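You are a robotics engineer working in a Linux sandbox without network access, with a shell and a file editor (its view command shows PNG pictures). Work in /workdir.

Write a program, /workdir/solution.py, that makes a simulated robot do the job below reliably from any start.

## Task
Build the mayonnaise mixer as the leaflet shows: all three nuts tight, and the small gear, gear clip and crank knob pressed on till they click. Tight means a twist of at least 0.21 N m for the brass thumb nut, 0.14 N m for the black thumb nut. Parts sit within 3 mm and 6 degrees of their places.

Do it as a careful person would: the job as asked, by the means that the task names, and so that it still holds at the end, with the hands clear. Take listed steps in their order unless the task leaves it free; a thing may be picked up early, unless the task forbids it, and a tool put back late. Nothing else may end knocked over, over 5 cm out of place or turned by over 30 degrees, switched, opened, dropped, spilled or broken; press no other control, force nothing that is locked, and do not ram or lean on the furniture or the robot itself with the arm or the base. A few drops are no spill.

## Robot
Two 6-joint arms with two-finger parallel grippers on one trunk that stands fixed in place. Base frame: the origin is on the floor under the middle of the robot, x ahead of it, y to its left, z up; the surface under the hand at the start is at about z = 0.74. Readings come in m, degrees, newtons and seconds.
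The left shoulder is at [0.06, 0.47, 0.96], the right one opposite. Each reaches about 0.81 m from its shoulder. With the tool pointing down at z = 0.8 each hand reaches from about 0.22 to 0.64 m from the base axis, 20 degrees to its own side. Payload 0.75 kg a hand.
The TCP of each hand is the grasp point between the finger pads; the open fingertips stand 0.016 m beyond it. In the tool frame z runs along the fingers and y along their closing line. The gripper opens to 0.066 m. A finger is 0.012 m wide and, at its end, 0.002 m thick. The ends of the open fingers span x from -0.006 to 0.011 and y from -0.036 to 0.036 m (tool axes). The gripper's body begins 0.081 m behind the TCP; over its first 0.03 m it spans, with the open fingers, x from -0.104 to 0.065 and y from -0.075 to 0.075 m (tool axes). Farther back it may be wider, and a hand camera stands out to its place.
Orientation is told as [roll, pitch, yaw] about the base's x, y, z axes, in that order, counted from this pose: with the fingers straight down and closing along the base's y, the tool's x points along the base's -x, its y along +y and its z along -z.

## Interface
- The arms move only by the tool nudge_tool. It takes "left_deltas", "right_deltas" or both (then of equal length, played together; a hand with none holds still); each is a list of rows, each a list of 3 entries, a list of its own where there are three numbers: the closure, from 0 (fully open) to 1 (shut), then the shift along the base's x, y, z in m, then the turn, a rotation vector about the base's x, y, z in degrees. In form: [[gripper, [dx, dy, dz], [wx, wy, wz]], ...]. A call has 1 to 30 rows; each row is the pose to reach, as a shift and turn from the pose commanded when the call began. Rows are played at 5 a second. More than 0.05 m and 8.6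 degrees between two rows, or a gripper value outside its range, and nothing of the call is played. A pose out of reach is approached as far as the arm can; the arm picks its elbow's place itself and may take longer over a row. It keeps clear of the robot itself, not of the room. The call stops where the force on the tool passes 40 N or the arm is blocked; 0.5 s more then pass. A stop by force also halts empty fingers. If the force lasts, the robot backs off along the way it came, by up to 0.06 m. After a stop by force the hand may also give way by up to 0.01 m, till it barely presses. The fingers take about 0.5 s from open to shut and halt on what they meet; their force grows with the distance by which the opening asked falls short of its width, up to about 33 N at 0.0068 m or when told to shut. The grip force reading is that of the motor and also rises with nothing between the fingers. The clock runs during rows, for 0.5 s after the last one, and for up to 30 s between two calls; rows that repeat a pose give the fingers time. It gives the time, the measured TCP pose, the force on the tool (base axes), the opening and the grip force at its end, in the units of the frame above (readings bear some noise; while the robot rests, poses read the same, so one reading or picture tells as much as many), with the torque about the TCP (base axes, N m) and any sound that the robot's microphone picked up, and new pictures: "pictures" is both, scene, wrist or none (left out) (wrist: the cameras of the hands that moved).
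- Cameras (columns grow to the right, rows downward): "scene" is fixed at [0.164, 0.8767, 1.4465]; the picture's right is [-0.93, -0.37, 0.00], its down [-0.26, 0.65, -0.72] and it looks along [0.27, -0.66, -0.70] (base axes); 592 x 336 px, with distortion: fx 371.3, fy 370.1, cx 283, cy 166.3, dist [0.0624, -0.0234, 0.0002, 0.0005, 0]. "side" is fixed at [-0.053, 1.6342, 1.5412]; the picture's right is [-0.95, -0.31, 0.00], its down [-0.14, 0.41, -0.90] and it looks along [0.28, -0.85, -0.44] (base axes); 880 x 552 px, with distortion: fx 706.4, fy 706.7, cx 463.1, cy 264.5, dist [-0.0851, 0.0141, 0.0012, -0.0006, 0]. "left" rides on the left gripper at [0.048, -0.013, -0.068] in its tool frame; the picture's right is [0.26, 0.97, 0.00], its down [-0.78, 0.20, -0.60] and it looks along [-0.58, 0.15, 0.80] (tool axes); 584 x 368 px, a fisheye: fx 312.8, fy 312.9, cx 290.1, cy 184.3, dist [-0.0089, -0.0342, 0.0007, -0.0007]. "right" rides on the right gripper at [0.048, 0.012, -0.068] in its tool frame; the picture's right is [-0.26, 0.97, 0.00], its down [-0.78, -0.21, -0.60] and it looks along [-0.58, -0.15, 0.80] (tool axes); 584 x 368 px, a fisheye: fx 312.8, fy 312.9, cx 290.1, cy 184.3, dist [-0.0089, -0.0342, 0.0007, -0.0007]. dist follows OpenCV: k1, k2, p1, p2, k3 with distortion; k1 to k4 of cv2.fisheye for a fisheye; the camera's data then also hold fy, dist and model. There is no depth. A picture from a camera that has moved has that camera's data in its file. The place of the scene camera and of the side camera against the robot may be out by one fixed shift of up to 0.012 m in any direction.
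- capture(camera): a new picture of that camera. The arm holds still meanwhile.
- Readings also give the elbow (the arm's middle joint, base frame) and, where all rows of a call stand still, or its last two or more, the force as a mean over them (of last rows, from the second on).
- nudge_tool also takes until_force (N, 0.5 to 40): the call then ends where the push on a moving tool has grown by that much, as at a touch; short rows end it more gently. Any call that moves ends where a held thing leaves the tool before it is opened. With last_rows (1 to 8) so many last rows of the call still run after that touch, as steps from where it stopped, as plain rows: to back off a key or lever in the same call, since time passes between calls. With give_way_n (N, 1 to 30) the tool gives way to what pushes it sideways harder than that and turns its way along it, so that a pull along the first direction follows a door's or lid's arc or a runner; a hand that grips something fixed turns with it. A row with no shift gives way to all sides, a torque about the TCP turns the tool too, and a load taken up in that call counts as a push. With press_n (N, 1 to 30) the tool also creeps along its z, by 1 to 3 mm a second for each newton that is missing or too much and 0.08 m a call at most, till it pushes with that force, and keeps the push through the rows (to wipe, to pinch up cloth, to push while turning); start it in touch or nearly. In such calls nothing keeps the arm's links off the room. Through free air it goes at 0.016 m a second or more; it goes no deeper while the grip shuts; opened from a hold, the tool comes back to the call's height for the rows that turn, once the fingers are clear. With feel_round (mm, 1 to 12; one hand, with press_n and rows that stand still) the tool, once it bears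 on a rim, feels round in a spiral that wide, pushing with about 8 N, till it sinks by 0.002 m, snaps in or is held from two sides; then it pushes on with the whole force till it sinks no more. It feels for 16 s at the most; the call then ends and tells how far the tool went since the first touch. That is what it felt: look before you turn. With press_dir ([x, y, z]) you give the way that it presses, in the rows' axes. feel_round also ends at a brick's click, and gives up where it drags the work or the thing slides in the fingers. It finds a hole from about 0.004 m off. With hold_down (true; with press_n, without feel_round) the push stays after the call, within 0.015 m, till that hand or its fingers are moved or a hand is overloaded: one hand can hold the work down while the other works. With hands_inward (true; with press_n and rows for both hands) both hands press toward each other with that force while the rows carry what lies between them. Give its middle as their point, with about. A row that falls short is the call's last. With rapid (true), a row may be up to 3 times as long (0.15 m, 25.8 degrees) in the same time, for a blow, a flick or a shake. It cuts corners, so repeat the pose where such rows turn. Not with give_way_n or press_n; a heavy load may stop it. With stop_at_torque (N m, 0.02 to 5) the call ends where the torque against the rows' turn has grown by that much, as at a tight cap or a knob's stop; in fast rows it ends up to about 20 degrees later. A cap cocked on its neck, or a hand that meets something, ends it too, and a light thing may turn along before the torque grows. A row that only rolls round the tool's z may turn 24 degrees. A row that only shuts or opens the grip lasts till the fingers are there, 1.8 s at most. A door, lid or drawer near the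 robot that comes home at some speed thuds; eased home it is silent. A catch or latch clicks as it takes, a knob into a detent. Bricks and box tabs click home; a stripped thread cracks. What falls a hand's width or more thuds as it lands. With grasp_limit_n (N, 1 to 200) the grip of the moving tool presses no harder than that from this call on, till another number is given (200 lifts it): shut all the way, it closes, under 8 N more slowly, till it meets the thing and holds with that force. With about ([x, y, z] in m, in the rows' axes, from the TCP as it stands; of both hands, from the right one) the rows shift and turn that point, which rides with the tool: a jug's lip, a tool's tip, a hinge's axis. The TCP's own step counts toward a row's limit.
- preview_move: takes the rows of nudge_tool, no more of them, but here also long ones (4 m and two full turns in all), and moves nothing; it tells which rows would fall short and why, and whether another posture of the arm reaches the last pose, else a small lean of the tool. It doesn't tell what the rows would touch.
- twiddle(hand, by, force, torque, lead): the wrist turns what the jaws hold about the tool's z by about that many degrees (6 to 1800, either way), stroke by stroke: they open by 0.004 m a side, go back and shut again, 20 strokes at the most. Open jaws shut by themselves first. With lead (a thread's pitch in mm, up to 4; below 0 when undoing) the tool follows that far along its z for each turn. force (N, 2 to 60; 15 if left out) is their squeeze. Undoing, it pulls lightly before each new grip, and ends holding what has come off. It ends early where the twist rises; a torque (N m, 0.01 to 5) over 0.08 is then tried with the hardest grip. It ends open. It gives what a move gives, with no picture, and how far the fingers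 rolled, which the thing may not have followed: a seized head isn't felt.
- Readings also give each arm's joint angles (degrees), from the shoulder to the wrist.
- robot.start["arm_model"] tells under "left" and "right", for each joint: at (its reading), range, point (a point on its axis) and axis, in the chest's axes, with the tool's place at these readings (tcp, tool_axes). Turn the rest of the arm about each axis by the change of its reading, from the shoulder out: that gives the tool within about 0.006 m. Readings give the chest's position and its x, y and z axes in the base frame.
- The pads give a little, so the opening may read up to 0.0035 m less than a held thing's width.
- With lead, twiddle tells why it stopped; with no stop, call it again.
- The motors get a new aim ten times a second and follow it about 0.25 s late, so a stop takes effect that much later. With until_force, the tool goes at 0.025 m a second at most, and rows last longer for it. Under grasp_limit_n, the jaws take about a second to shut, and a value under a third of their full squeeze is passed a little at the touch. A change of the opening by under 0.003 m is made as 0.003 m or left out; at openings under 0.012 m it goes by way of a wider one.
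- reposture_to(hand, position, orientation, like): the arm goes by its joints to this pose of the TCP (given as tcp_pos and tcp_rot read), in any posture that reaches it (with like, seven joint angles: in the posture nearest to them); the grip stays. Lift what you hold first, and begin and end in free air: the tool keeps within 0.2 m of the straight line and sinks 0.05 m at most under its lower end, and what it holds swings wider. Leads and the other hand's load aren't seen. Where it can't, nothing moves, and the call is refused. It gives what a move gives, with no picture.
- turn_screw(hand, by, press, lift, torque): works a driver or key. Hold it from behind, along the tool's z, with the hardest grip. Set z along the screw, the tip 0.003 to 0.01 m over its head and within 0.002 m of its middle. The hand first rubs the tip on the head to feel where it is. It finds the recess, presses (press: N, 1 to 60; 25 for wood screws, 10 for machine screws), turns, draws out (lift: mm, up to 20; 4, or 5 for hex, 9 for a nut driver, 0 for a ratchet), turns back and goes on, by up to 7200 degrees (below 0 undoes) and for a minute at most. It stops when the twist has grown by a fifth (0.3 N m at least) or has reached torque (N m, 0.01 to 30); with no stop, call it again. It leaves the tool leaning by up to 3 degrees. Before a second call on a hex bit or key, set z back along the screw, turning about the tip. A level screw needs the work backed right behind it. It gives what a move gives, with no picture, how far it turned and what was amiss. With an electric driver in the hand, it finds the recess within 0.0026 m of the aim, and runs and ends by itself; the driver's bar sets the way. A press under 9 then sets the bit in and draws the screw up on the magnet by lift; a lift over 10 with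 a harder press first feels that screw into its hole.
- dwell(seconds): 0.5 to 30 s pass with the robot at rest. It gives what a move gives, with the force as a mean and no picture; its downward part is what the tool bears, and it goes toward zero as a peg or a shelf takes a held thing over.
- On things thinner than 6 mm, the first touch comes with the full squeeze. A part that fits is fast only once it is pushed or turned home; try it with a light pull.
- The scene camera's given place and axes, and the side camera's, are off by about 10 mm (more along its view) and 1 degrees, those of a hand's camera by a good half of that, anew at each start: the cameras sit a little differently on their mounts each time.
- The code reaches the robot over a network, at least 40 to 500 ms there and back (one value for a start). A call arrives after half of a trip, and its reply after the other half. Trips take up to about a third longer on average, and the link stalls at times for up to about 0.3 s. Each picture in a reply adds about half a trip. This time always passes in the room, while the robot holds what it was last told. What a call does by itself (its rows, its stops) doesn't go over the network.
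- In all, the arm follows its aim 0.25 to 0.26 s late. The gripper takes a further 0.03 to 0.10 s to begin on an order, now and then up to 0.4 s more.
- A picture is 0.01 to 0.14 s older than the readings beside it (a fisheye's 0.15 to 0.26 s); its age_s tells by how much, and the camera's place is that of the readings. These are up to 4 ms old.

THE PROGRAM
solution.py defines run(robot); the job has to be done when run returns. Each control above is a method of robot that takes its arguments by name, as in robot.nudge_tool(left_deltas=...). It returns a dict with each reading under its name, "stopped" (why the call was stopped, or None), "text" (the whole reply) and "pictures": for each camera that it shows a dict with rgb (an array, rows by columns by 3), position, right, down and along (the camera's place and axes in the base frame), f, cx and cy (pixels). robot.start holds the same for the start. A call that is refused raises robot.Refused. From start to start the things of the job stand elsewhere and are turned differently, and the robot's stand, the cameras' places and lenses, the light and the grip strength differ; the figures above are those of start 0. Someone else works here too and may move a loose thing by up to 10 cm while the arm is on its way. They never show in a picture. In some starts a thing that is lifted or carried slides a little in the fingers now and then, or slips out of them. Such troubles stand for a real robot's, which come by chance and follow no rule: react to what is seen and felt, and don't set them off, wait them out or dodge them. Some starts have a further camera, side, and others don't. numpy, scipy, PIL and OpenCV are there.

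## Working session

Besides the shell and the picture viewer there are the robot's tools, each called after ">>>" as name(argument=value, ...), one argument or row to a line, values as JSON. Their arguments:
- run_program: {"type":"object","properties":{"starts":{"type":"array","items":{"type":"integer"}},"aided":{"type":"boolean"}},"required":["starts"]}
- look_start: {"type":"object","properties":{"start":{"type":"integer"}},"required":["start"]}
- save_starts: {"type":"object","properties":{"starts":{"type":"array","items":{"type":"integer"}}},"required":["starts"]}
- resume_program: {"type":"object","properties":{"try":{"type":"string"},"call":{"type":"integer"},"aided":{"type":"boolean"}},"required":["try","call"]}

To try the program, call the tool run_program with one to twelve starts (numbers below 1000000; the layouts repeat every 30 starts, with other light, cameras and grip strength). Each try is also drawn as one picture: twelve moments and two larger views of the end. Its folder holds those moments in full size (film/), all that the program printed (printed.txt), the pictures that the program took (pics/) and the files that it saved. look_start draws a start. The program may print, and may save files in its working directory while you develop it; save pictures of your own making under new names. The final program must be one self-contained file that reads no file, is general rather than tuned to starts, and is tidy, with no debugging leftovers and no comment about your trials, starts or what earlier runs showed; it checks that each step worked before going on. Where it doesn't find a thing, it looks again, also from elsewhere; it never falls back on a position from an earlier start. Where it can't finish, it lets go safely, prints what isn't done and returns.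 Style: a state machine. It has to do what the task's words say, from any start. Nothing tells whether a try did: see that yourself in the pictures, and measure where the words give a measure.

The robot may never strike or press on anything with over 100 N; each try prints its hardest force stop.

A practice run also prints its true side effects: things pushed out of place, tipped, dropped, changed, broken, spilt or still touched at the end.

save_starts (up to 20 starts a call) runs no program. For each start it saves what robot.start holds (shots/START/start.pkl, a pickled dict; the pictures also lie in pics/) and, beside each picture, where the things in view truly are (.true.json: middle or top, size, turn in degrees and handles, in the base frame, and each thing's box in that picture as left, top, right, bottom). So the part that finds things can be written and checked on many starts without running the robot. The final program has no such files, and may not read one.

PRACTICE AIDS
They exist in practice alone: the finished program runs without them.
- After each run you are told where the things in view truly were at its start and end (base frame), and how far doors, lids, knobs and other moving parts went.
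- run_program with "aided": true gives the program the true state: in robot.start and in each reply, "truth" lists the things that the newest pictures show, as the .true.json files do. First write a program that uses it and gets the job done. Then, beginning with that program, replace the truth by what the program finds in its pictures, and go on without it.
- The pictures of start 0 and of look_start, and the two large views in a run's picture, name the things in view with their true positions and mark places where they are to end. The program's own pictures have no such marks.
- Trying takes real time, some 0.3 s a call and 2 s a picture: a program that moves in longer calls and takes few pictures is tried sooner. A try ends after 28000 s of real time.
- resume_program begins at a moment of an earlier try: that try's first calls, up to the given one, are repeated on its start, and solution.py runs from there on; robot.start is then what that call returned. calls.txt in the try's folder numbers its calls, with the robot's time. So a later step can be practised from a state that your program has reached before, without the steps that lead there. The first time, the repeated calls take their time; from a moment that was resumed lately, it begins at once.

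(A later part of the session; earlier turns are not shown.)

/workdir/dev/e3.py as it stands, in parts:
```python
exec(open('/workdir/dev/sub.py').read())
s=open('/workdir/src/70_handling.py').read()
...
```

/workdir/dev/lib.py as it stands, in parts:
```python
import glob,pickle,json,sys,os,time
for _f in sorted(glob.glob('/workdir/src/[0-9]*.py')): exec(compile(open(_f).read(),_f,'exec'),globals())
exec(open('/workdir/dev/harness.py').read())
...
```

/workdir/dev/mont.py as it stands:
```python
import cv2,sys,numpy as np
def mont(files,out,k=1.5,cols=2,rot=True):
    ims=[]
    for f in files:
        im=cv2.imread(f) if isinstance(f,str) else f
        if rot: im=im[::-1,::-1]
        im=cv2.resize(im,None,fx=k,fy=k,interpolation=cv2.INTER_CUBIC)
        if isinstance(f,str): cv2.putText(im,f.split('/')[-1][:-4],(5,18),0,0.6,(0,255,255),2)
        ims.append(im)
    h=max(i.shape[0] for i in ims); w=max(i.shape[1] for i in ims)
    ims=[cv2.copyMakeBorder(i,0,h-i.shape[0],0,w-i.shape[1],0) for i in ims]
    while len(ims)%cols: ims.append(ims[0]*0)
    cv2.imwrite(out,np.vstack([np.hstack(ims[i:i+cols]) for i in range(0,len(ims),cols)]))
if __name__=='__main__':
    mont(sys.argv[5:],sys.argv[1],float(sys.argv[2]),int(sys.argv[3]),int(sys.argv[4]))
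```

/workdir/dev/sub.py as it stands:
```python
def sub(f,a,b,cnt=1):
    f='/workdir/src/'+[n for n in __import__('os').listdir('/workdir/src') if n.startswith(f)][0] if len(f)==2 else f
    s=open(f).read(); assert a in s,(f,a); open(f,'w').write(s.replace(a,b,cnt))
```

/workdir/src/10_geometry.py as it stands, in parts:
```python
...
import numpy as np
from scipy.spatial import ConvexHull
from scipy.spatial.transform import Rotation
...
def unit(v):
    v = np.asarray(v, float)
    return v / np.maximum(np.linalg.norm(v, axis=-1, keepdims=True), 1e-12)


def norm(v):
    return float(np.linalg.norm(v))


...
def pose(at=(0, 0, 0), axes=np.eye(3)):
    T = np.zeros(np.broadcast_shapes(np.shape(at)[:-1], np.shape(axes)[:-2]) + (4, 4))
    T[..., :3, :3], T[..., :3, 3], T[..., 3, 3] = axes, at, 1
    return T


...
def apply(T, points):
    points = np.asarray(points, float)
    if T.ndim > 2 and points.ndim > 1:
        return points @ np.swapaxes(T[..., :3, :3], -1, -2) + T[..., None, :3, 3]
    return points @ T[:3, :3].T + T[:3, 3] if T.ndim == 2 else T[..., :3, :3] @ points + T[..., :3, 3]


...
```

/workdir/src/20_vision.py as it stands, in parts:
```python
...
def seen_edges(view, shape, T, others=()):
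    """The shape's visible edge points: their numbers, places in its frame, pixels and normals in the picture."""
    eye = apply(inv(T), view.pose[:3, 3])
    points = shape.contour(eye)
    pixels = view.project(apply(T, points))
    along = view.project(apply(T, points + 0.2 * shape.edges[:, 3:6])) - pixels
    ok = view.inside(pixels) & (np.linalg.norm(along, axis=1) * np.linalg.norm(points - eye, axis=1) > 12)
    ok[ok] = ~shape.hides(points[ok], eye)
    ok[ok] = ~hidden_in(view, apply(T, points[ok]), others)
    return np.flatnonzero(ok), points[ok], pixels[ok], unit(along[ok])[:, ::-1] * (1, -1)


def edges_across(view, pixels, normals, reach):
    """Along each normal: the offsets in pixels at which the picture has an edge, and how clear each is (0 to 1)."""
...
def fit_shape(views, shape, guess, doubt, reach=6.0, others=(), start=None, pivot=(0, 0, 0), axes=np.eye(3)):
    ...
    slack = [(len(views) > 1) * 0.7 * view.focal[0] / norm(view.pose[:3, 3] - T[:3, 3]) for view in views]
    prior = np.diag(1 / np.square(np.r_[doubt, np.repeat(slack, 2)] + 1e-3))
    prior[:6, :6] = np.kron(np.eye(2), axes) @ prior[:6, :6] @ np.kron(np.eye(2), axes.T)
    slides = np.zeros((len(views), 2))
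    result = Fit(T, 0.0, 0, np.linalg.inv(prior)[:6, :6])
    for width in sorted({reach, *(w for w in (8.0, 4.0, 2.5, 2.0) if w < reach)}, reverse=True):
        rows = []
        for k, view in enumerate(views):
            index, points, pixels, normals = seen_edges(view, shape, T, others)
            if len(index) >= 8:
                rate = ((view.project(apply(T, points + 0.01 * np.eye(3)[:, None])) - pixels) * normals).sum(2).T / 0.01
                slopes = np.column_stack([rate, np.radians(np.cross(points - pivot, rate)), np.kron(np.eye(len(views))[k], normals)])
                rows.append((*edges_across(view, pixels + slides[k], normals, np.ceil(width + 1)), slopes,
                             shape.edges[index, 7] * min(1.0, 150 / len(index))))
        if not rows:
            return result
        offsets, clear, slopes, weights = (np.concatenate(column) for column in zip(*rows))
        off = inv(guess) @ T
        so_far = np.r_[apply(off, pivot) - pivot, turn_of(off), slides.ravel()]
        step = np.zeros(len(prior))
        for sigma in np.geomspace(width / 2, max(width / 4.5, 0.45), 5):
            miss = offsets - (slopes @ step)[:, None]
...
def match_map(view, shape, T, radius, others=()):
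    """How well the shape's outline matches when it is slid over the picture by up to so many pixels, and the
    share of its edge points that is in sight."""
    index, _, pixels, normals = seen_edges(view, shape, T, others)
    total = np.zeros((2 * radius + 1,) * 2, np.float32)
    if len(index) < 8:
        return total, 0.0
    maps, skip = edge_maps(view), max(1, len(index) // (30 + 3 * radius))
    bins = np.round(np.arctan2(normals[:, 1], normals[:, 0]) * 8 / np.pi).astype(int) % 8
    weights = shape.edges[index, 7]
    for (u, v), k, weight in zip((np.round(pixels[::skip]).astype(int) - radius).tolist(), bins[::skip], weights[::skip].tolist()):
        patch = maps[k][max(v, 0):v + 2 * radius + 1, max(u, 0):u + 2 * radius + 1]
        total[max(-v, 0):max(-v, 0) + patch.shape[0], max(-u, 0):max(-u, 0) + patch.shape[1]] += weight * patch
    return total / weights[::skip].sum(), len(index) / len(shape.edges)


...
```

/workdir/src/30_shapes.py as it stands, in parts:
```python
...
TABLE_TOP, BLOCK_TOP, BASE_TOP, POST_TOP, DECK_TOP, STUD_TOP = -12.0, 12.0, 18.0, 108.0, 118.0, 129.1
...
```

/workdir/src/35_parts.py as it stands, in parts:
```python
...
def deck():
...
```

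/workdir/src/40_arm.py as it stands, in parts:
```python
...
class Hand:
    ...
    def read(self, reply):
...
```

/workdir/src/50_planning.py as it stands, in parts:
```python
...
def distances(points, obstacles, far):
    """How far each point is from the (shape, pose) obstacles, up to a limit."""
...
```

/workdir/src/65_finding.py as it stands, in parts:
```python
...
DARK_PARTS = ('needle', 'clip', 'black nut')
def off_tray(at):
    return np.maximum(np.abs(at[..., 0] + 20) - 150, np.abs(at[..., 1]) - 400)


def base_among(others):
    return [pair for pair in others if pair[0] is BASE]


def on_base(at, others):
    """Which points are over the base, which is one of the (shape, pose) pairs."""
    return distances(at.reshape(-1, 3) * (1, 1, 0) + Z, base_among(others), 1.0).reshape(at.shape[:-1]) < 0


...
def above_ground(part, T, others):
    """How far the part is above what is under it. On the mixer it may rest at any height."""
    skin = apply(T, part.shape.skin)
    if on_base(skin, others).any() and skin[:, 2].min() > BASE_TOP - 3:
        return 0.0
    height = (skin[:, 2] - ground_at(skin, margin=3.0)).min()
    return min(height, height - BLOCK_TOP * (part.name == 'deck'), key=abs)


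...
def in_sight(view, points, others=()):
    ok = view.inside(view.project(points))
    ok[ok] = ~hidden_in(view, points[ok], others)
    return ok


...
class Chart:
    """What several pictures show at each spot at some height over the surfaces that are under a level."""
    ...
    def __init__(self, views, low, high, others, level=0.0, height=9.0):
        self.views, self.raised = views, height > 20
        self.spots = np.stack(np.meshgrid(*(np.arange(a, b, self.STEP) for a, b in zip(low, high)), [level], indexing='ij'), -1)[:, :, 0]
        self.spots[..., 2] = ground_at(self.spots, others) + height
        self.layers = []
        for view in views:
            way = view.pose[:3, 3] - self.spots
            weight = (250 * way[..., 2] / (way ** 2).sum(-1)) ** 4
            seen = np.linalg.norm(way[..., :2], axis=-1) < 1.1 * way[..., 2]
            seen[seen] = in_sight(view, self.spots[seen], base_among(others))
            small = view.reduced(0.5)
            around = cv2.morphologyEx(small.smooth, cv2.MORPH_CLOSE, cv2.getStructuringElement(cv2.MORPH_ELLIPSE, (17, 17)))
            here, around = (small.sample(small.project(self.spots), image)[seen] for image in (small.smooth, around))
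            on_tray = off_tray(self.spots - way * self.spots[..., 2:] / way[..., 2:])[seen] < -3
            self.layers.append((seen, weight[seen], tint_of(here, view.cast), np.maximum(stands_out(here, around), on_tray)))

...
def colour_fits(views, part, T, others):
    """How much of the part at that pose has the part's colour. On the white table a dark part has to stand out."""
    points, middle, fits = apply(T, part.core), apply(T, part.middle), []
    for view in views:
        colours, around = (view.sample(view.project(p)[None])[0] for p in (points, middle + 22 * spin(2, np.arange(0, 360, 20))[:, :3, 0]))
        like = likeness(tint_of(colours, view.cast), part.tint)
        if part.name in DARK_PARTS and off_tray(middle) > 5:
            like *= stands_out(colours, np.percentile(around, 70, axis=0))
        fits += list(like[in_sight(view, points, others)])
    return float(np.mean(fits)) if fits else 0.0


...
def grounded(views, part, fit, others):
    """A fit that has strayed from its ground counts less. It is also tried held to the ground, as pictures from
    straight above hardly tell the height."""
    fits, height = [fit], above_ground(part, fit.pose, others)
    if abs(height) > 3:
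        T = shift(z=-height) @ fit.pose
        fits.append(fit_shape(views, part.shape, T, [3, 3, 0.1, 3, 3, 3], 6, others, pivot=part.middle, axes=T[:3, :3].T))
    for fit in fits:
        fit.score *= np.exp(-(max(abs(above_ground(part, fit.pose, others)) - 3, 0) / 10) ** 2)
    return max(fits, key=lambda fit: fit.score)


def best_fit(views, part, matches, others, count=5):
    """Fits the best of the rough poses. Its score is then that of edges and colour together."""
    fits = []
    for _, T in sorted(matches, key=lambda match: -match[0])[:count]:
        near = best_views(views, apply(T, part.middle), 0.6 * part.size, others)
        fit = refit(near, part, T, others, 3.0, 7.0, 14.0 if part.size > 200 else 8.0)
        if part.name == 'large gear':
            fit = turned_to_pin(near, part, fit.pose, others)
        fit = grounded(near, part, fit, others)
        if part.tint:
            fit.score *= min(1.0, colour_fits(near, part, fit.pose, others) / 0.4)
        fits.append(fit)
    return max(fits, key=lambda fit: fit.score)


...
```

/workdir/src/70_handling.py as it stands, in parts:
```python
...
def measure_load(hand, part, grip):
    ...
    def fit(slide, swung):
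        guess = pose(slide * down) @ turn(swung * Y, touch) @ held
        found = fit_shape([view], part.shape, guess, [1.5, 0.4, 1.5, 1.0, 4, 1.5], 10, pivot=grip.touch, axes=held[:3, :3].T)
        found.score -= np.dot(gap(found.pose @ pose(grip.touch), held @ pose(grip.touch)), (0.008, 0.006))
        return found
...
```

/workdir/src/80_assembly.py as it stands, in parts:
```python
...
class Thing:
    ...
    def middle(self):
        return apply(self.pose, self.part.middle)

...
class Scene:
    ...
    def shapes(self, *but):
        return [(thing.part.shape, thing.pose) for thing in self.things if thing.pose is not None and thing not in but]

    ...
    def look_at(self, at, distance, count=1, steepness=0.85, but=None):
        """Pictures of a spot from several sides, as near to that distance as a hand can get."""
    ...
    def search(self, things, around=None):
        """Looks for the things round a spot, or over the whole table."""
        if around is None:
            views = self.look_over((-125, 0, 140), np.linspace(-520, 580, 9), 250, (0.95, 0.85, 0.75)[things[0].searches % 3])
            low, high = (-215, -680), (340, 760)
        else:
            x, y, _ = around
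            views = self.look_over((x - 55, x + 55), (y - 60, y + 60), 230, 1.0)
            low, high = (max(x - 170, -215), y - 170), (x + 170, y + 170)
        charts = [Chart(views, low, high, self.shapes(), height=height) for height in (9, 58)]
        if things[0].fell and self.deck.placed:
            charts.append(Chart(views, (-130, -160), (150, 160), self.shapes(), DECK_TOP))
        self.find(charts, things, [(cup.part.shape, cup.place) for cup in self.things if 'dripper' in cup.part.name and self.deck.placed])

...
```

View /workdir/v/a.png

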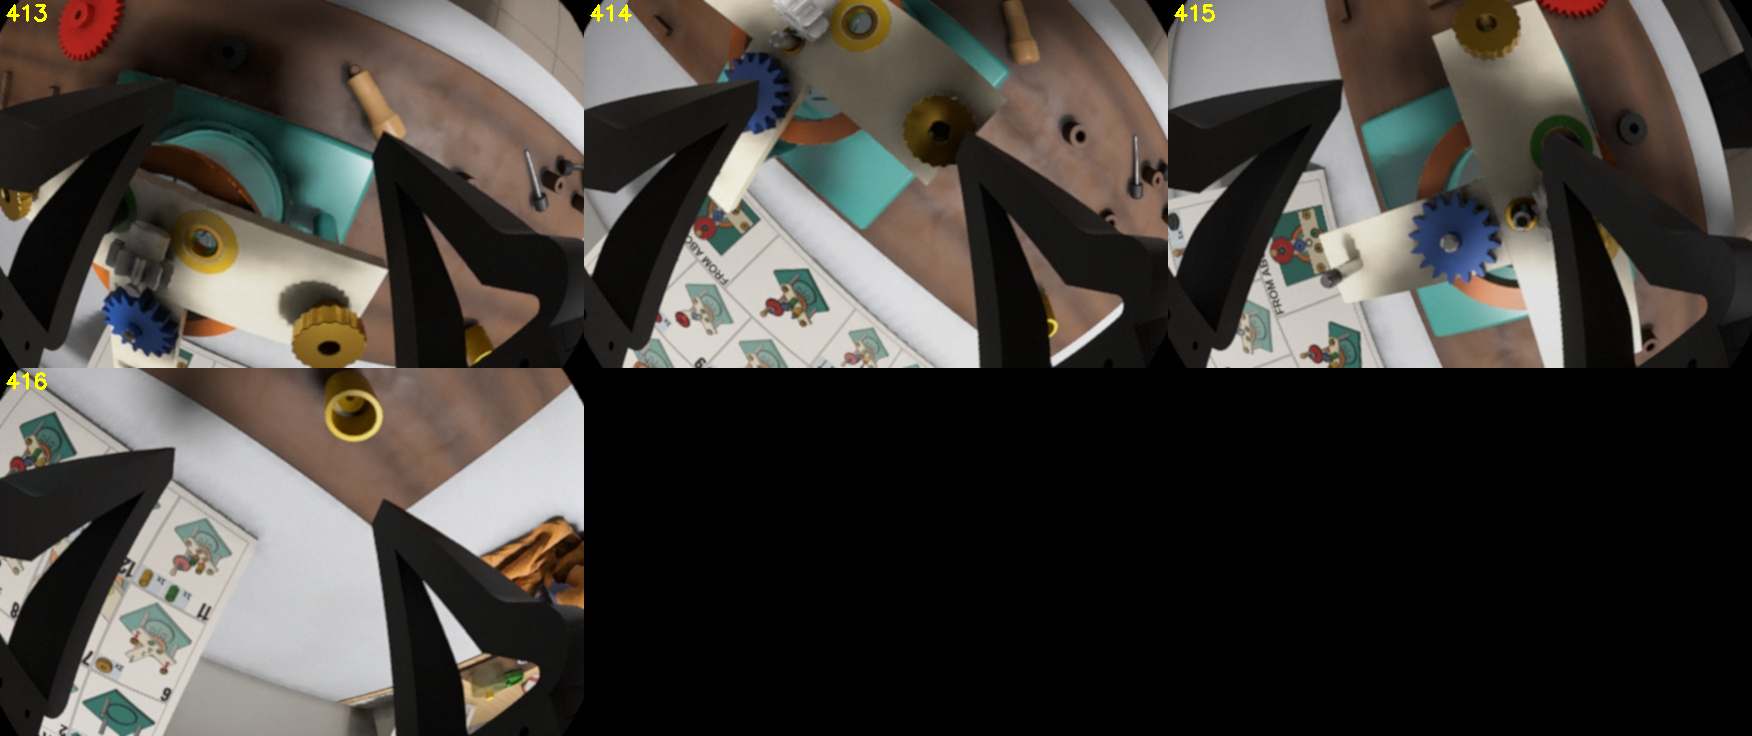

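```bash
cd /workdir; export OMP_NUM_THREADS=1 OPENBLAS_NUM_THREADS=1; grep -n "seen_edges" src/* dev/*.py | cut -c1-150; cat > /tmp/e1.py <<'EOF'
exec(open('/workdir/dev/sub.py').read())
sub('10','from scipy.spatial import ConvexHull','from scipy.spatial import ConvexHull, KDTree')
sub('20','''    """The shape's visible edge points: their numbers, places in its frame, pixels and normals in the picture."""''',
'''    """The shape's visible edge points: their weights, places in its frame, pixels and normals in the picture.
    Points that fall on each other share their weight."""''')
sub('20','''    return np.flatnonzero(ok), points[ok], pixels[ok], unit(along[ok])[:, ::-1] * (1, -1)''',
'''    crowd = KDTree(pixels[ok]).query_ball_point(pixels[ok], 1.2 * view.focal[0] / norm(points[0] - eye), return_length=True)
    return shape.edges[ok, 7] * np.minimum(3 / crowd, 1), points[ok], pixels[ok], unit(along[ok])[:, ::-1] * (1, -1)''')
sub('20','''            index, points, pixels, normals = seen_edges(view, shape, T, others)
            if len(index) >= 8:''','''            weights, points, pixels, normals = seen_edges(view, shape, T, others)
            if len(points) >= 8:''')
sub('20','''                rows.append((*edges_across(view, pixels + slides[k], normals, np.ceil(width + 1)), slopes,
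                             shape.edges[index, 7] * min(1.0, 150 / len(index))))''',
'''                rows.append((*edges_across(view, pixels + slides[k], normals, np.ceil(width + 1)), slopes, weights * min(1.0, 150 / len(points))))''')
sub('20','''    index, _, pixels, normals = seen_edges(view, shape, T, others)
    total = np.zeros((2 * radius + 1,) * 2, np.float32)
    if len(index) < 8:''','''    weights, _, pixels, normals = seen_edges(view, shape, T, others)
    total = np.zeros((2 * radius + 1,) * 2, np.float32)
    if len(pixels) < 8:''')
sub('20','max(1, len(index) // (30 + 3 * radius))','max(1, len(pixels) // (30 + 3 * radius))')
sub('20','''    weights = shape.edges[index, 7]
''','')
sub('20','len(index) / len(shape.edges)','len(pixels) / len(shape.edges)')

sub('65','''    """How far the part is above what is under it. On the mixer it may rest at any height."""
    skin = apply(T, part.shape.skin)
    if on_base(skin, others).any() and skin[:, 2].min() > BASE_TOP - 3:
        return 0.0
''','''    """How far the part is above what is under it. On the mixer it may rest on anything that is near its foot."""
    skin = apply(T, part.shape.skin)
    if on_base(skin, others).any() and skin[:, 2].min() > BASE_TOP - 3:
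        foot = np.r_[apply(T, part.middle)[:2], skin[:, 2].min()]
        return max(distances(foot[None], others, 60)[0] - 0.1 * part.size, 0.0)
''')
sub('65','''        fit.score *= np.exp(-(max(abs(above_ground(part, fit.pose, others)) - 3, 0) / 10) ** 2)''',
'''        height = above_ground(part, fit.pose, others)
        fit.score *= np.exp(-max((height - 3) / 10, (-height - 3) / 4, 0) ** 2)''')
sub('65','''        fit = grounded(near, part, fit, others)
''','''        fit = grounded(near, part, fit, others)
        fit.score *= min(1.0, fit.count / 90)
''')
sub('65','''            seen[seen] = in_sight(view, self.spots[seen], base_among(others))
''','''            seen[seen] = in_sight(view, self.spots[seen], base_among(others))
''')
sub('65','''            on_tray = off_tray(self.spots - way * self.spots[..., 2:] / way[..., 2:])[seen] < -3
''','''            on_tray = (off_tray(self.spots - way * self.spots[..., 2:] / way[..., 2:])[seen] < -3) & (not level)
''')
sub('65','''        self.layers = []
        for view in views:
            way = view.pose[:3, 3] - self.spots
            weight = (250 * way[..., 2] / (way ** 2).sum(-1)) ** 4
            seen = np.linalg.norm(way[..., :2], axis=-1) < 1.1 * way[..., 2]
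''','''        self.layers = []
        borne = not level or (self.spots[..., 2] > level) & (distances(self.spots.reshape(-1, 3), others, 20) < 17).reshape(self.spots.shape[:2])
        for view in views:
            way = view.pose[:3, 3] - self.spots
            weight = (250 * way[..., 2] / (way ** 2).sum(-1)) ** 4
            seen = borne & (np.linalg.norm(way[..., :2], axis=-1) < 1.1 * way[..., 2])
''')
sub('65','''    """How much of the part at that pose has the part's colour. On the white table a dark part has to stand out."""''',
'''    """How much of the part at that pose has the part's colour. On the white table or deck a dark part has to stand out."""''')
sub('65','''        if part.name in DARK_PARTS and off_tray(middle) > 5:''','''        if part.name in DARK_PARTS and (off_tray(middle) > 5 or middle[2] > POST_TOP):''')
sub('80','''            low, high = (-215, -680), (340, 760)''','''            low, high = (-203, -680), (340, 760)''')
sub('80','''            low, high = (max(x - 170, -215), y - 170), (x + 170, y + 170)
        charts = [Chart(views, low, high, self.shapes(), height=height) for height in (9, 58)]
        if things[0].fell and self.deck.placed:
            charts.append(Chart(views, (-130, -160), (150, 160), self.shapes(), DECK_TOP))
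''','''            low, high = (max(x - 170, -203), y - 170), (x + 170, y + 170)
        charts = []
        if things[0].fell and self.deck.placed and (around is None or norm((around - self.deck.middle)[:2]) < 170):
            views += self.look_at(self.deck.middle, 220, 3, 0.95)
            charts.append(Chart(views, (-130, -160), (150, 160), self.shapes(), DECK_TOP))
        charts += [Chart(views, low, high, self.shapes(), height=height) for height in (9, 58)]
''')
EOF
python3 /tmp/e1.py && (time python3 dev/see_test.py last b runs/035_* runs/031_*) 2>&1 | tail -4; python3 dev/see_sum.py last a b | head -70
```

```text
src/20_vision.py:204:def seen_edges(view, shape, T, others=()):
src/20_vision.py:259:            index, points, pixels, normals = seen_edges(view, shape, T, others)
src/20_vision.py:301:    index, _, pixels, normals = seen_edges(view, shape, T, others)
src/20_vision.py:319:    _, points, pixels, _ = seen_edges(view, shape, T)
dev/lib.py:35:        i,P,uv,n=seen_edges(v,s,T,others)
dev/lib.py:54:        i,Q,_,n=seen_edges(v,s,S)
dev/lib.py:82:            i,P,uv,n=seen_edges(v,s,T,oth)

real	0m12.741s
user	0m19.904s
sys	0m1.771s
== a 557 cpu 16
   jar            right  24  min/10/50: [0.48 0.53 0.58] | wrong  0, >.33:  0
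   beater         right  33  min/10/50: [0.26 0.51 0.56] | wrong  2, >.33:  0
   collar         right  28  min/10/50: [0.75 0.83 0.88] | wrong  0, >.33:  0
   deck           right  24  min/10/50: [0.78 0.81 0.84] | wrong  0, >.33:  0
   brass nut      right  70  min/10/50: [0.43 0.54 0.63] | wrong  3, >.33:  0
   small gear     right  39  min/10/50: [0.54 0.57 0.71] | wrong  6, >.33:  1
   middle gear    right  30  min/10/50: [0.64 0.74 0.81] | wrong  0, >.33:  0
   clip           right  31  min/10/50: [0.32 0.51 0.66] | wrong  3, >.33:  1
   large gear     right  27  min/10/50: [0.53 0.57 0.69] | wrong  4, >.33:  3
   black nut      right  35  min/10/50: [0.28 0.54 0.64] | wrong 24, >.33:  6
   knob           right  39  min/10/50: [0.31 0.51 0.58] | wrong  4, >.33:  4
   oil dripper    right  22  min/10/50: [0.33 0.75 0.81] | wrong  4, >.33:  4
   lemon dripper  right  28  min/10/50: [0.46 0.6  0.73] | wrong  5, >.33:  5
   needle         right  57  min/10/50: [0.26 0.38 0.6 ] | wrong 15, >.33: 14
== b 557 cpu 18
   jar            right  24  min/10/50: [0.47 0.52 0.57] | wrong  0, >.33:  0
   beater         right  33  min/10/50: [0.29 0.52 0.57] | wrong  2, >.33:  0
   collar         right  28  min/10/50: [0.75 0.83 0.88] | wrong  0, >.33:  0
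   deck           right  24  min/10/50: [0.79 0.81 0.84] | wrong  0, >.33:  0
   brass nut      right  70  min/10/50: [0.46 0.56 0.64] | wrong  3, >.33:  0
   small gear     right  39  min/10/50: [0.55 0.59 0.76] | wrong  6, >.33:  1
   middle gear    right  30  min/10/50: [0.63 0.74 0.82] | wrong  0, >.33:  0
   clip           right  31  min/10/50: [0.33 0.53 0.7 ] | wrong  3, >.33:  0
   large gear     right  27  min/10/50: [0.56 0.61 0.71] | wrong  4, >.33:  3
   black nut      right  35  min/10/50: [0.27 0.54 0.66] | wrong 24, >.33:  6
   knob           right  39  min/10/50: [0.37 0.51 0.6 ] | wrong  4, >.33:  4
   oil dripper    right  22  min/10/50: [0.33 0.75 0.81] | wrong  4, >.33:  4
   lemon dripper  right  28  min/10/50: [0.48 0.59 0.73] | wrong  5, >.33:  5
   needle         right  57  min/10/50: [0.35 0.42 0.61] | wrong 15, >.33: 14
145 590 knob R0.31 R0.37 v 2 true [-125   65   29] 0 got [-123   65   25] 2
149 611 oil dripper R0.33 R0.33 v 2 true [ 60 296  26] 0 got [ 61 294  24] 5
164 718 needle R0.35 R0.43 v 2 true [-115  256    6] 83 got [-113  258    7] 84
300 80 beater R0.26 R0.29 v 1 true [-184   59   16] 103 got [-183   58   21] 103
301 389 black nut R0.42 R0.34 v 1 true [-124 -417    2] 90 got [-119 -416    5] 99
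301 407 black nut w0.69 w0.59 v 1 true [-137 -409    1] 58 got [-111 -404   11] 102
301 483 knob R0.36 R0.38 v 2 true [-102  117   10] 84 got [-102  118   11] 84
302 330 clip R0.32 R0.35 v 2 true [-124   50    8] 90 got [-123   50    7] 90
304 446 black nut R0.28 R0.27 v 1 true [-117   82   14] 90 got [-117   82   13] 89
304 672 oil dripper w0.85 w0.85 v 2 true [-40 392  26] 0 got [-32 392  26] 1
304 692 lemon dripper w0.56 w0.55 v 2 true [-127  421   14] 0 got [-121  414   14] 1
304 709 lemon dripper w0.78 w0.77 v 2 true [-197  449    2] 90 got [-191  444    1] 90
304 730 needle w0.46 w0.51 v 2 true [-168  267    6] 83 got [-156  260    6] 84
304 793 needle w0.71 w0.70 v 2 true [-157  382    6] 83 got [-149  375    5] 83
304 809 needle w0.56 w0.62 v 2 true [-142   43    6] 83 got [-123   37    8] 80
304 825 needle w0.51 w0.51 v 2 true [-131 -320    6] 83 got [ -98 -325    6] 83
307 523 small gear w0.75 w0.48 v 1 true [ -3   8 130] 4 got [ 180 -215    3] 96
307 612 large gear w0.77 w0.78 v 2 true [-111 -167   11] 0 got [ -96 -191   11] 0
307 626 large gear w0.69 w0.76 v 2 true [-135 -140   11] 0 got [-119 -165   10] 0
307 651 black nut w0.67 w0.68 v 2 true [-124  -15    7] 0 got [-107  -40    7] 1
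307 724 knob w0.51 w0.53 v 2 true [-125  101   10] 85 got [-106   76   10] 85
307 743 knob w0.71 w0.75 v 2 true [-127  -64   10] 84 got [-111  -88   12] 84
307 779 oil dripper w0.71 w0.72 v 2 true [-57 439  14] 0 got [-35 414  12] 1
307 800 lemon dripper w0.72 w0.70 v 2 true [-114  297   26] 0 got [-93 273  24] 1
307 815 lemon dripper w0.42 w0.42 v 2 true [-77 220  14] 90 got [-58 196  12] 89
307 840 needle w0.65 w0.62 v 2 true [-190  427    1] 68 got [-168  403   -1] 69
307 855 needle w0.35 w0.41 v 2 true [-68 328   6] 83 got [-47 303   6] 83
307 869 needle w0.68 w0.69 v 2 true [ 28 362   6] 83 got [ 50 335   3] 83
307 903 needle w0.45 w0.42 v 2 true [-87 235   6] 83 got [-68 211   4] 80
307 918 needle w0.63 w0.63 v 2 true [ -5 333   6] 83 got [ 15 307   3] 84
307 967 needle w0.75 w0.72 v 2 true [186 377  -6] 83 got [208 349 -10] 83
309 453 clip R0.33 R0.33 v 2 true [-105  101    7] 0 got [-105  100    7] 0
314 456 clip w0.37 w0.32 v 2 true [-27 -22 125] 0 got [-141  290    5] 173
314 917 needle R0.26 R0.35 v 1 true [-114  255    6] 83 got [-113  256    7] 84
318 596 large gear w0.60 w0.64 v 2 true [-133 -178   11] 0 got [-113 -190   12] 0
318 620 black nut w0.67 w0.69 v 2 true [-149   11    7] 0 got [-123   -1    8] 0
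318 669 black nut w0.65 w0.67 v 2 true [-111  -60    7] 180 got [-88 -72   7] 179
318 692 black nut w0.69 w0.48 v 1 true [-122 -308    7] 0 got [-204 -167    2] 102
318 733 black nut w0.73 w0.73 v 2 true [-122 -308    7] 0 got [-107 -320    7] 0
318 754 knob w0.62 w0.62 v 2 true [-151   76   29] 0 got [-123   64   29] 1
```

```bash
cd /workdir; export OMP_NUM_THREADS=1 OPENBLAS_NUM_THREADS=1; head -8 dev/lib.py | cut -c1-250; sed -i "s#glob.glob('/workdir/src/#glob.glob(os.environ.get('SRC','/workdir/src')+'/#" dev/lib.py; head -8 dev/lib.py | grep -n SRC | cut -c1-200; cat dev/held_data.py | head -30
```

```text
import glob,pickle,json,sys,os,time
for _f in sorted(glob.glob('/workdir/src/[0-9]*.py')): exec(compile(open(_f).read(),_f,'exec'),globals())
exec(open('/workdir/dev/harness.py').read())
def note(*a): print(*[round(float(x),2) if isinstance(x,(float,np.floating)) else x for x in a]) if VERBOSE else None
VERBOSE=True
sys.path.insert(0,'/workdir/dev')
from mont import mont
np.set_printoptions(precision=2,suppress=True,linewidth=170)
2:for _f in sorted(glob.glob(os.environ.get('SRC','/workdir/src')+'/[0-9]*.py')): exec(compile(open(_f).read(),_f,'exec'),globals())
"""collect the in-hand pictures with truth -> held.pkl"""
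exec(open('/workdir/dev/lib.py').read())
import re
out=[]
for run in sorted(os.path.basename(p) for p in glob.glob('/workdir/runs/02[1-9]_start*')+glob.glob('/workdir/runs/0[3-9]*_start*')):
    if not os.path.exists(f'/workdir/runs/{run}/log.pkl') or run[:3] in('022','023'): continue
    L=loadlog(run); O=true_origin(int(run.split('start')[1])); calls={c['n']:c for c in L['calls']}
    ns={int(l[1:].split()[0]):l for l in open(f'/workdir/runs/{run}/log.txt') if ' in hand ' in l}
    trays=[int(l[1:].split()[0]) for l in open(f'/workdir/runs/{run}/log.txt') if ' pull ' in l]
    cks=sorted(int(os.path.basename(p)[:-4]) for p in glob.glob(f'/workdir/runs/{run}/ck/*.pkl'))
    seen=set()
    for d in L['views']:
        if d['n'] in ns and d['load'] and d['n'] not in seen and d['n'] in calls:
            seen.add(d['n']); name,held=d['load']; tool=d['pose']@inv(d['mount'])
            ts=[t for t in calls[d['n']]['rep'].get('truth',[]) if t['name']==TRUE.get(name,name)]
            if not ts: continue
            t=min(ts,key=lambda t:norm(np.array(t['centre'])*1000-O-tool[:3,3]))
            k=max(c for c in cks if c<d['n'])
            try: job=restore(f'/workdir/runs/{run}/ck/{k}.pkl')[0]
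            except Exception as e: continue
            out.append(dict(run=run,d=d,name=name,held=held,tool=tool,centre=np.array(t['centre'])*1000-O,tilt=t['tilt'],grip=dict(vars(job.grip)),pulled=any(p<d['n'] for p in trays),line=ns[d['n']],first=d['tag'][0]=='take_part'))
pickle.dump(out,open('/workdir/held.pkl','wb')); print(len(out))
```

```bash
cd /workdir; export OMP_NUM_THREADS=1 OPENBLAS_NUM_THREADS=1; rm -rf /tmp/srcB; cp -r src /tmp/srcB; sed -i 's/(0.008, 0.006))/(0.008, 0.010))/' /tmp/srcB/70_handling.py; (time SRC=/workdir/old/src_j2 python3 dev/held_test.py > /tmp/h_a.txt) 2>&1 | grep real & python3 dev/held_test.py > /tmp/h_b.txt; wait; SRC=/tmp/srcB python3 dev/held_test.py > /tmp/h_c.txt; for t in a b c; do echo == $t $(grep -c '^  ' /tmp/h_$t.txt); grep -v '^  ' /tmp/h_$t.txt | sed 's/first prior rms.*first fit/ff/'; done
```

```text
real	4m16.189s
== a 61
jar 66 ff [1.3 1.2 0.9 0.9] all fit mean [-0.7  0.8 -0.2 -0.2] sd [1.  0.9 0.8 1. ]
beater 68 ff [1.1 0.9 4.5 1. ] all fit mean [-0.4  0.1 -1.1  0.1] sd [0.8 0.7 3.2 1. ]
collar 72 ff [0.9 1.7 0.8 0.4] all fit mean [-0.1  0.5 -0.1  0. ] sd [0.8 1.2 0.7 0.4]
deck 69 ff [0.7 0.8 0.8 0.4] all fit mean [ 0.2 -0.1  0.2  0. ] sd [0.7 0.7 0.8 0.4]
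brass nut 123 ff [1.1 2.  1.3 1.4] all fit mean [-0.1  0.1  0.3  0.5] sd [1.  1.5 1.1 1.4]
small gear 60 ff [1.3 0.9 1.2 2.1] all fit mean [ 0.1 -0.2  0.6  0.5] sd [1.  0.8 0.9 1.9]
middle gear 58 ff [1.8 1.5 1.5 0.5] all fit mean [ 0.6 -0.1 -0.8  0.1] sd [1.3 1.2 1.1 0.5]
clip 58 ff [1.  1.1 1.  0.8] all fit mean [-0.3  0.2  0.3  0.2] sd [1.  1.  0.9 0.6]
large gear 55 ff [0.8 1.4 0.8 0.6] all fit mean [-0.2  0.1  0.1  0.3] sd [0.8 1.2 0.8 0.5]
black nut 65 ff [0.8 1.  1.1 1. ] all fit mean [-0.1 -0.1  0.2  0.3] sd [0.8 1.1 1.  1. ]
knob 60 ff [2.1 2.7 1.8 1.4] all fit mean [-0.2  0.2  0.5  0.2] sd [2.7 3.7 2.5 1.4]
oil dripper 46 ff [1.9 8.7 1.5 0.8] all fit mean [-0.2  0.3  0.4  0.3] sd [1.7 6.3 1.2 0.7]
lemon dripper 56 ff [2.3 5.6 2.2 0.9] all fit mean [-0.3  1.3  0.4  0.2] sd [1.7 3.9 1.6 0.8]
needle 112 ff [4.8 7.4 2.2 1.5] all fit mean [ 0.1  0.3 -0.2  0.3] sd [3.7 6.8 1.9 1.6]
== b 67
jar 66 ff [1.3 1.2 0.9 0.9] all fit mean [-0.7  0.8 -0.2 -0.2] sd [1.  0.9 0.8 1. ]
beater 68 ff [1.2 0.9 4.9 1.1] all fit mean [-0.4  0.1 -1.2  0. ] sd [0.9 0.8 3.4 1. ]
collar 72 ff [0.9 1.7 0.8 0.4] all fit mean [-0.1  0.5 -0.1  0. ] sd [0.8 1.2 0.7 0.4]
deck 69 ff [0.7 0.8 0.8 0.4] all fit mean [ 0.5 -0.1  0.4 -0.2] sd [1.5 0.7 1.2 1.8]
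brass nut 123 ff [1.2 2.  1.3 1.3] all fit mean [-0.1  0.1  0.3  0.5] sd [1.  1.5 1.  1.4]
small gear 60 ff [1.3 0.8 1.3 2.3] all fit mean [ 0.  -0.2  0.7  0.6] sd [1.1 0.8 1.  2.1]
middle gear 58 ff [1.8 1.5 1.5 0.5] all fit mean [ 0.6 -0.1 -0.8  0.1] sd [1.3 1.2 1.1 0.5]
clip 58 ff [1.  1.1 1.  0.7] all fit mean [-0.3  0.2  0.4  0.2] sd [1.  1.  0.9 0.6]
large gear 55 ff [0.8 1.4 0.8 0.6] all fit mean [-0.1  0.1  0.1  0.3] sd [0.8 1.1 0.8 0.5]
black nut 65 ff [0.8 1.  1.2 1.1] all fit mean [-0.1 -0.1  0.2  0.3] sd [0.8 1.1 1.1 1.1]
knob 60 ff [2.1 2.8 1.8 1.3] all fit mean [-0.2  0.1  0.5  0.3] sd [2.7 3.7 2.4 1.1]
oil dripper 46 ff [1.9 8.7 1.5 0.8] all fit mean [-0.2  0.3  0.4  0.3] sd [1.7 6.3 1.2 0.7]
lemon dripper 56 ff [2.3 5.6 2.2 0.9] all fit mean [-0.3  1.3  0.4  0.2] sd [1.7 3.9 1.6 0.8]
needle 112 ff [4.8 7.5 2.3 1.7] all fit mean [ 0.1  0.4 -0.1 -0.2] sd [3.7 6.8 2.1 2. ]
== c 68
jar 66 ff [1.3 1.2 0.9 0.9] all fit mean [-0.7  0.8 -0.2 -0.2] sd [1.  0.9 0.8 1. ]
beater 68 ff [1.2 0.9 4.9 1.1] all fit mean [-0.4  0.1 -1.3 -0. ] sd [0.9 0.8 3.4 0.9]
collar 72 ff [0.9 1.7 0.8 0.4] all fit mean [-0.1  0.5 -0.1  0. ] sd [0.8 1.2 0.7 0.4]
deck 69 ff [0.7 0.8 0.8 0.4] all fit mean [ 0.5 -0.1  0.4 -0.2] sd [1.5 0.7 1.2 1.8]
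brass nut 123 ff [1.2 2.  1.3 1.3] all fit mean [-0.1  0.1  0.3  0.4] sd [1.  1.5 1.  1.3]
small gear 60 ff [1.3 0.8 1.3 2.3] all fit mean [ 0.  -0.2  0.7  0.5] sd [1.  0.8 1.  2.1]
middle gear 58 ff [1.8 1.5 1.5 0.5] all fit mean [ 0.6 -0.1 -0.8  0.1] sd [1.3 1.2 1.1 0.5]
clip 58 ff [1.  1.1 1.  0.7] all fit mean [-0.3  0.2  0.4  0.2] sd [1.  1.  0.9 0.6]
large gear 55 ff [0.8 1.4 0.8 0.5] all fit mean [-0.1  0.1  0.1  0.3] sd [0.8 1.2 0.8 0.5]
black nut 65 ff [0.8 1.  1.2 1.1] all fit mean [-0.1 -0.1  0.2  0.2] sd [0.8 1.  1.1 1. ]
knob 60 ff [2.1 2.8 1.8 1.3] all fit mean [-0.2  0.1  0.5  0.2] sd [2.7 3.7 2.4 1.2]
oil dripper 46 ff [1.9 8.7 1.5 0.8] all fit mean [-0.2  0.3  0.4  0.3] sd [1.7 6.3 1.2 0.7]
lemon dripper 56 ff [2.3 5.6 2.2 0.9] all fit mean [-0.3  1.3  0.4  0.2] sd [1.7 3.9 1.6 0.8]
needle 112 ff [4.8 7.5 2.3 2.3] all fit mean [ 0.1  0.4 -0.1 -0. ] sd [3.7 6.8 2.1 2.1]
```

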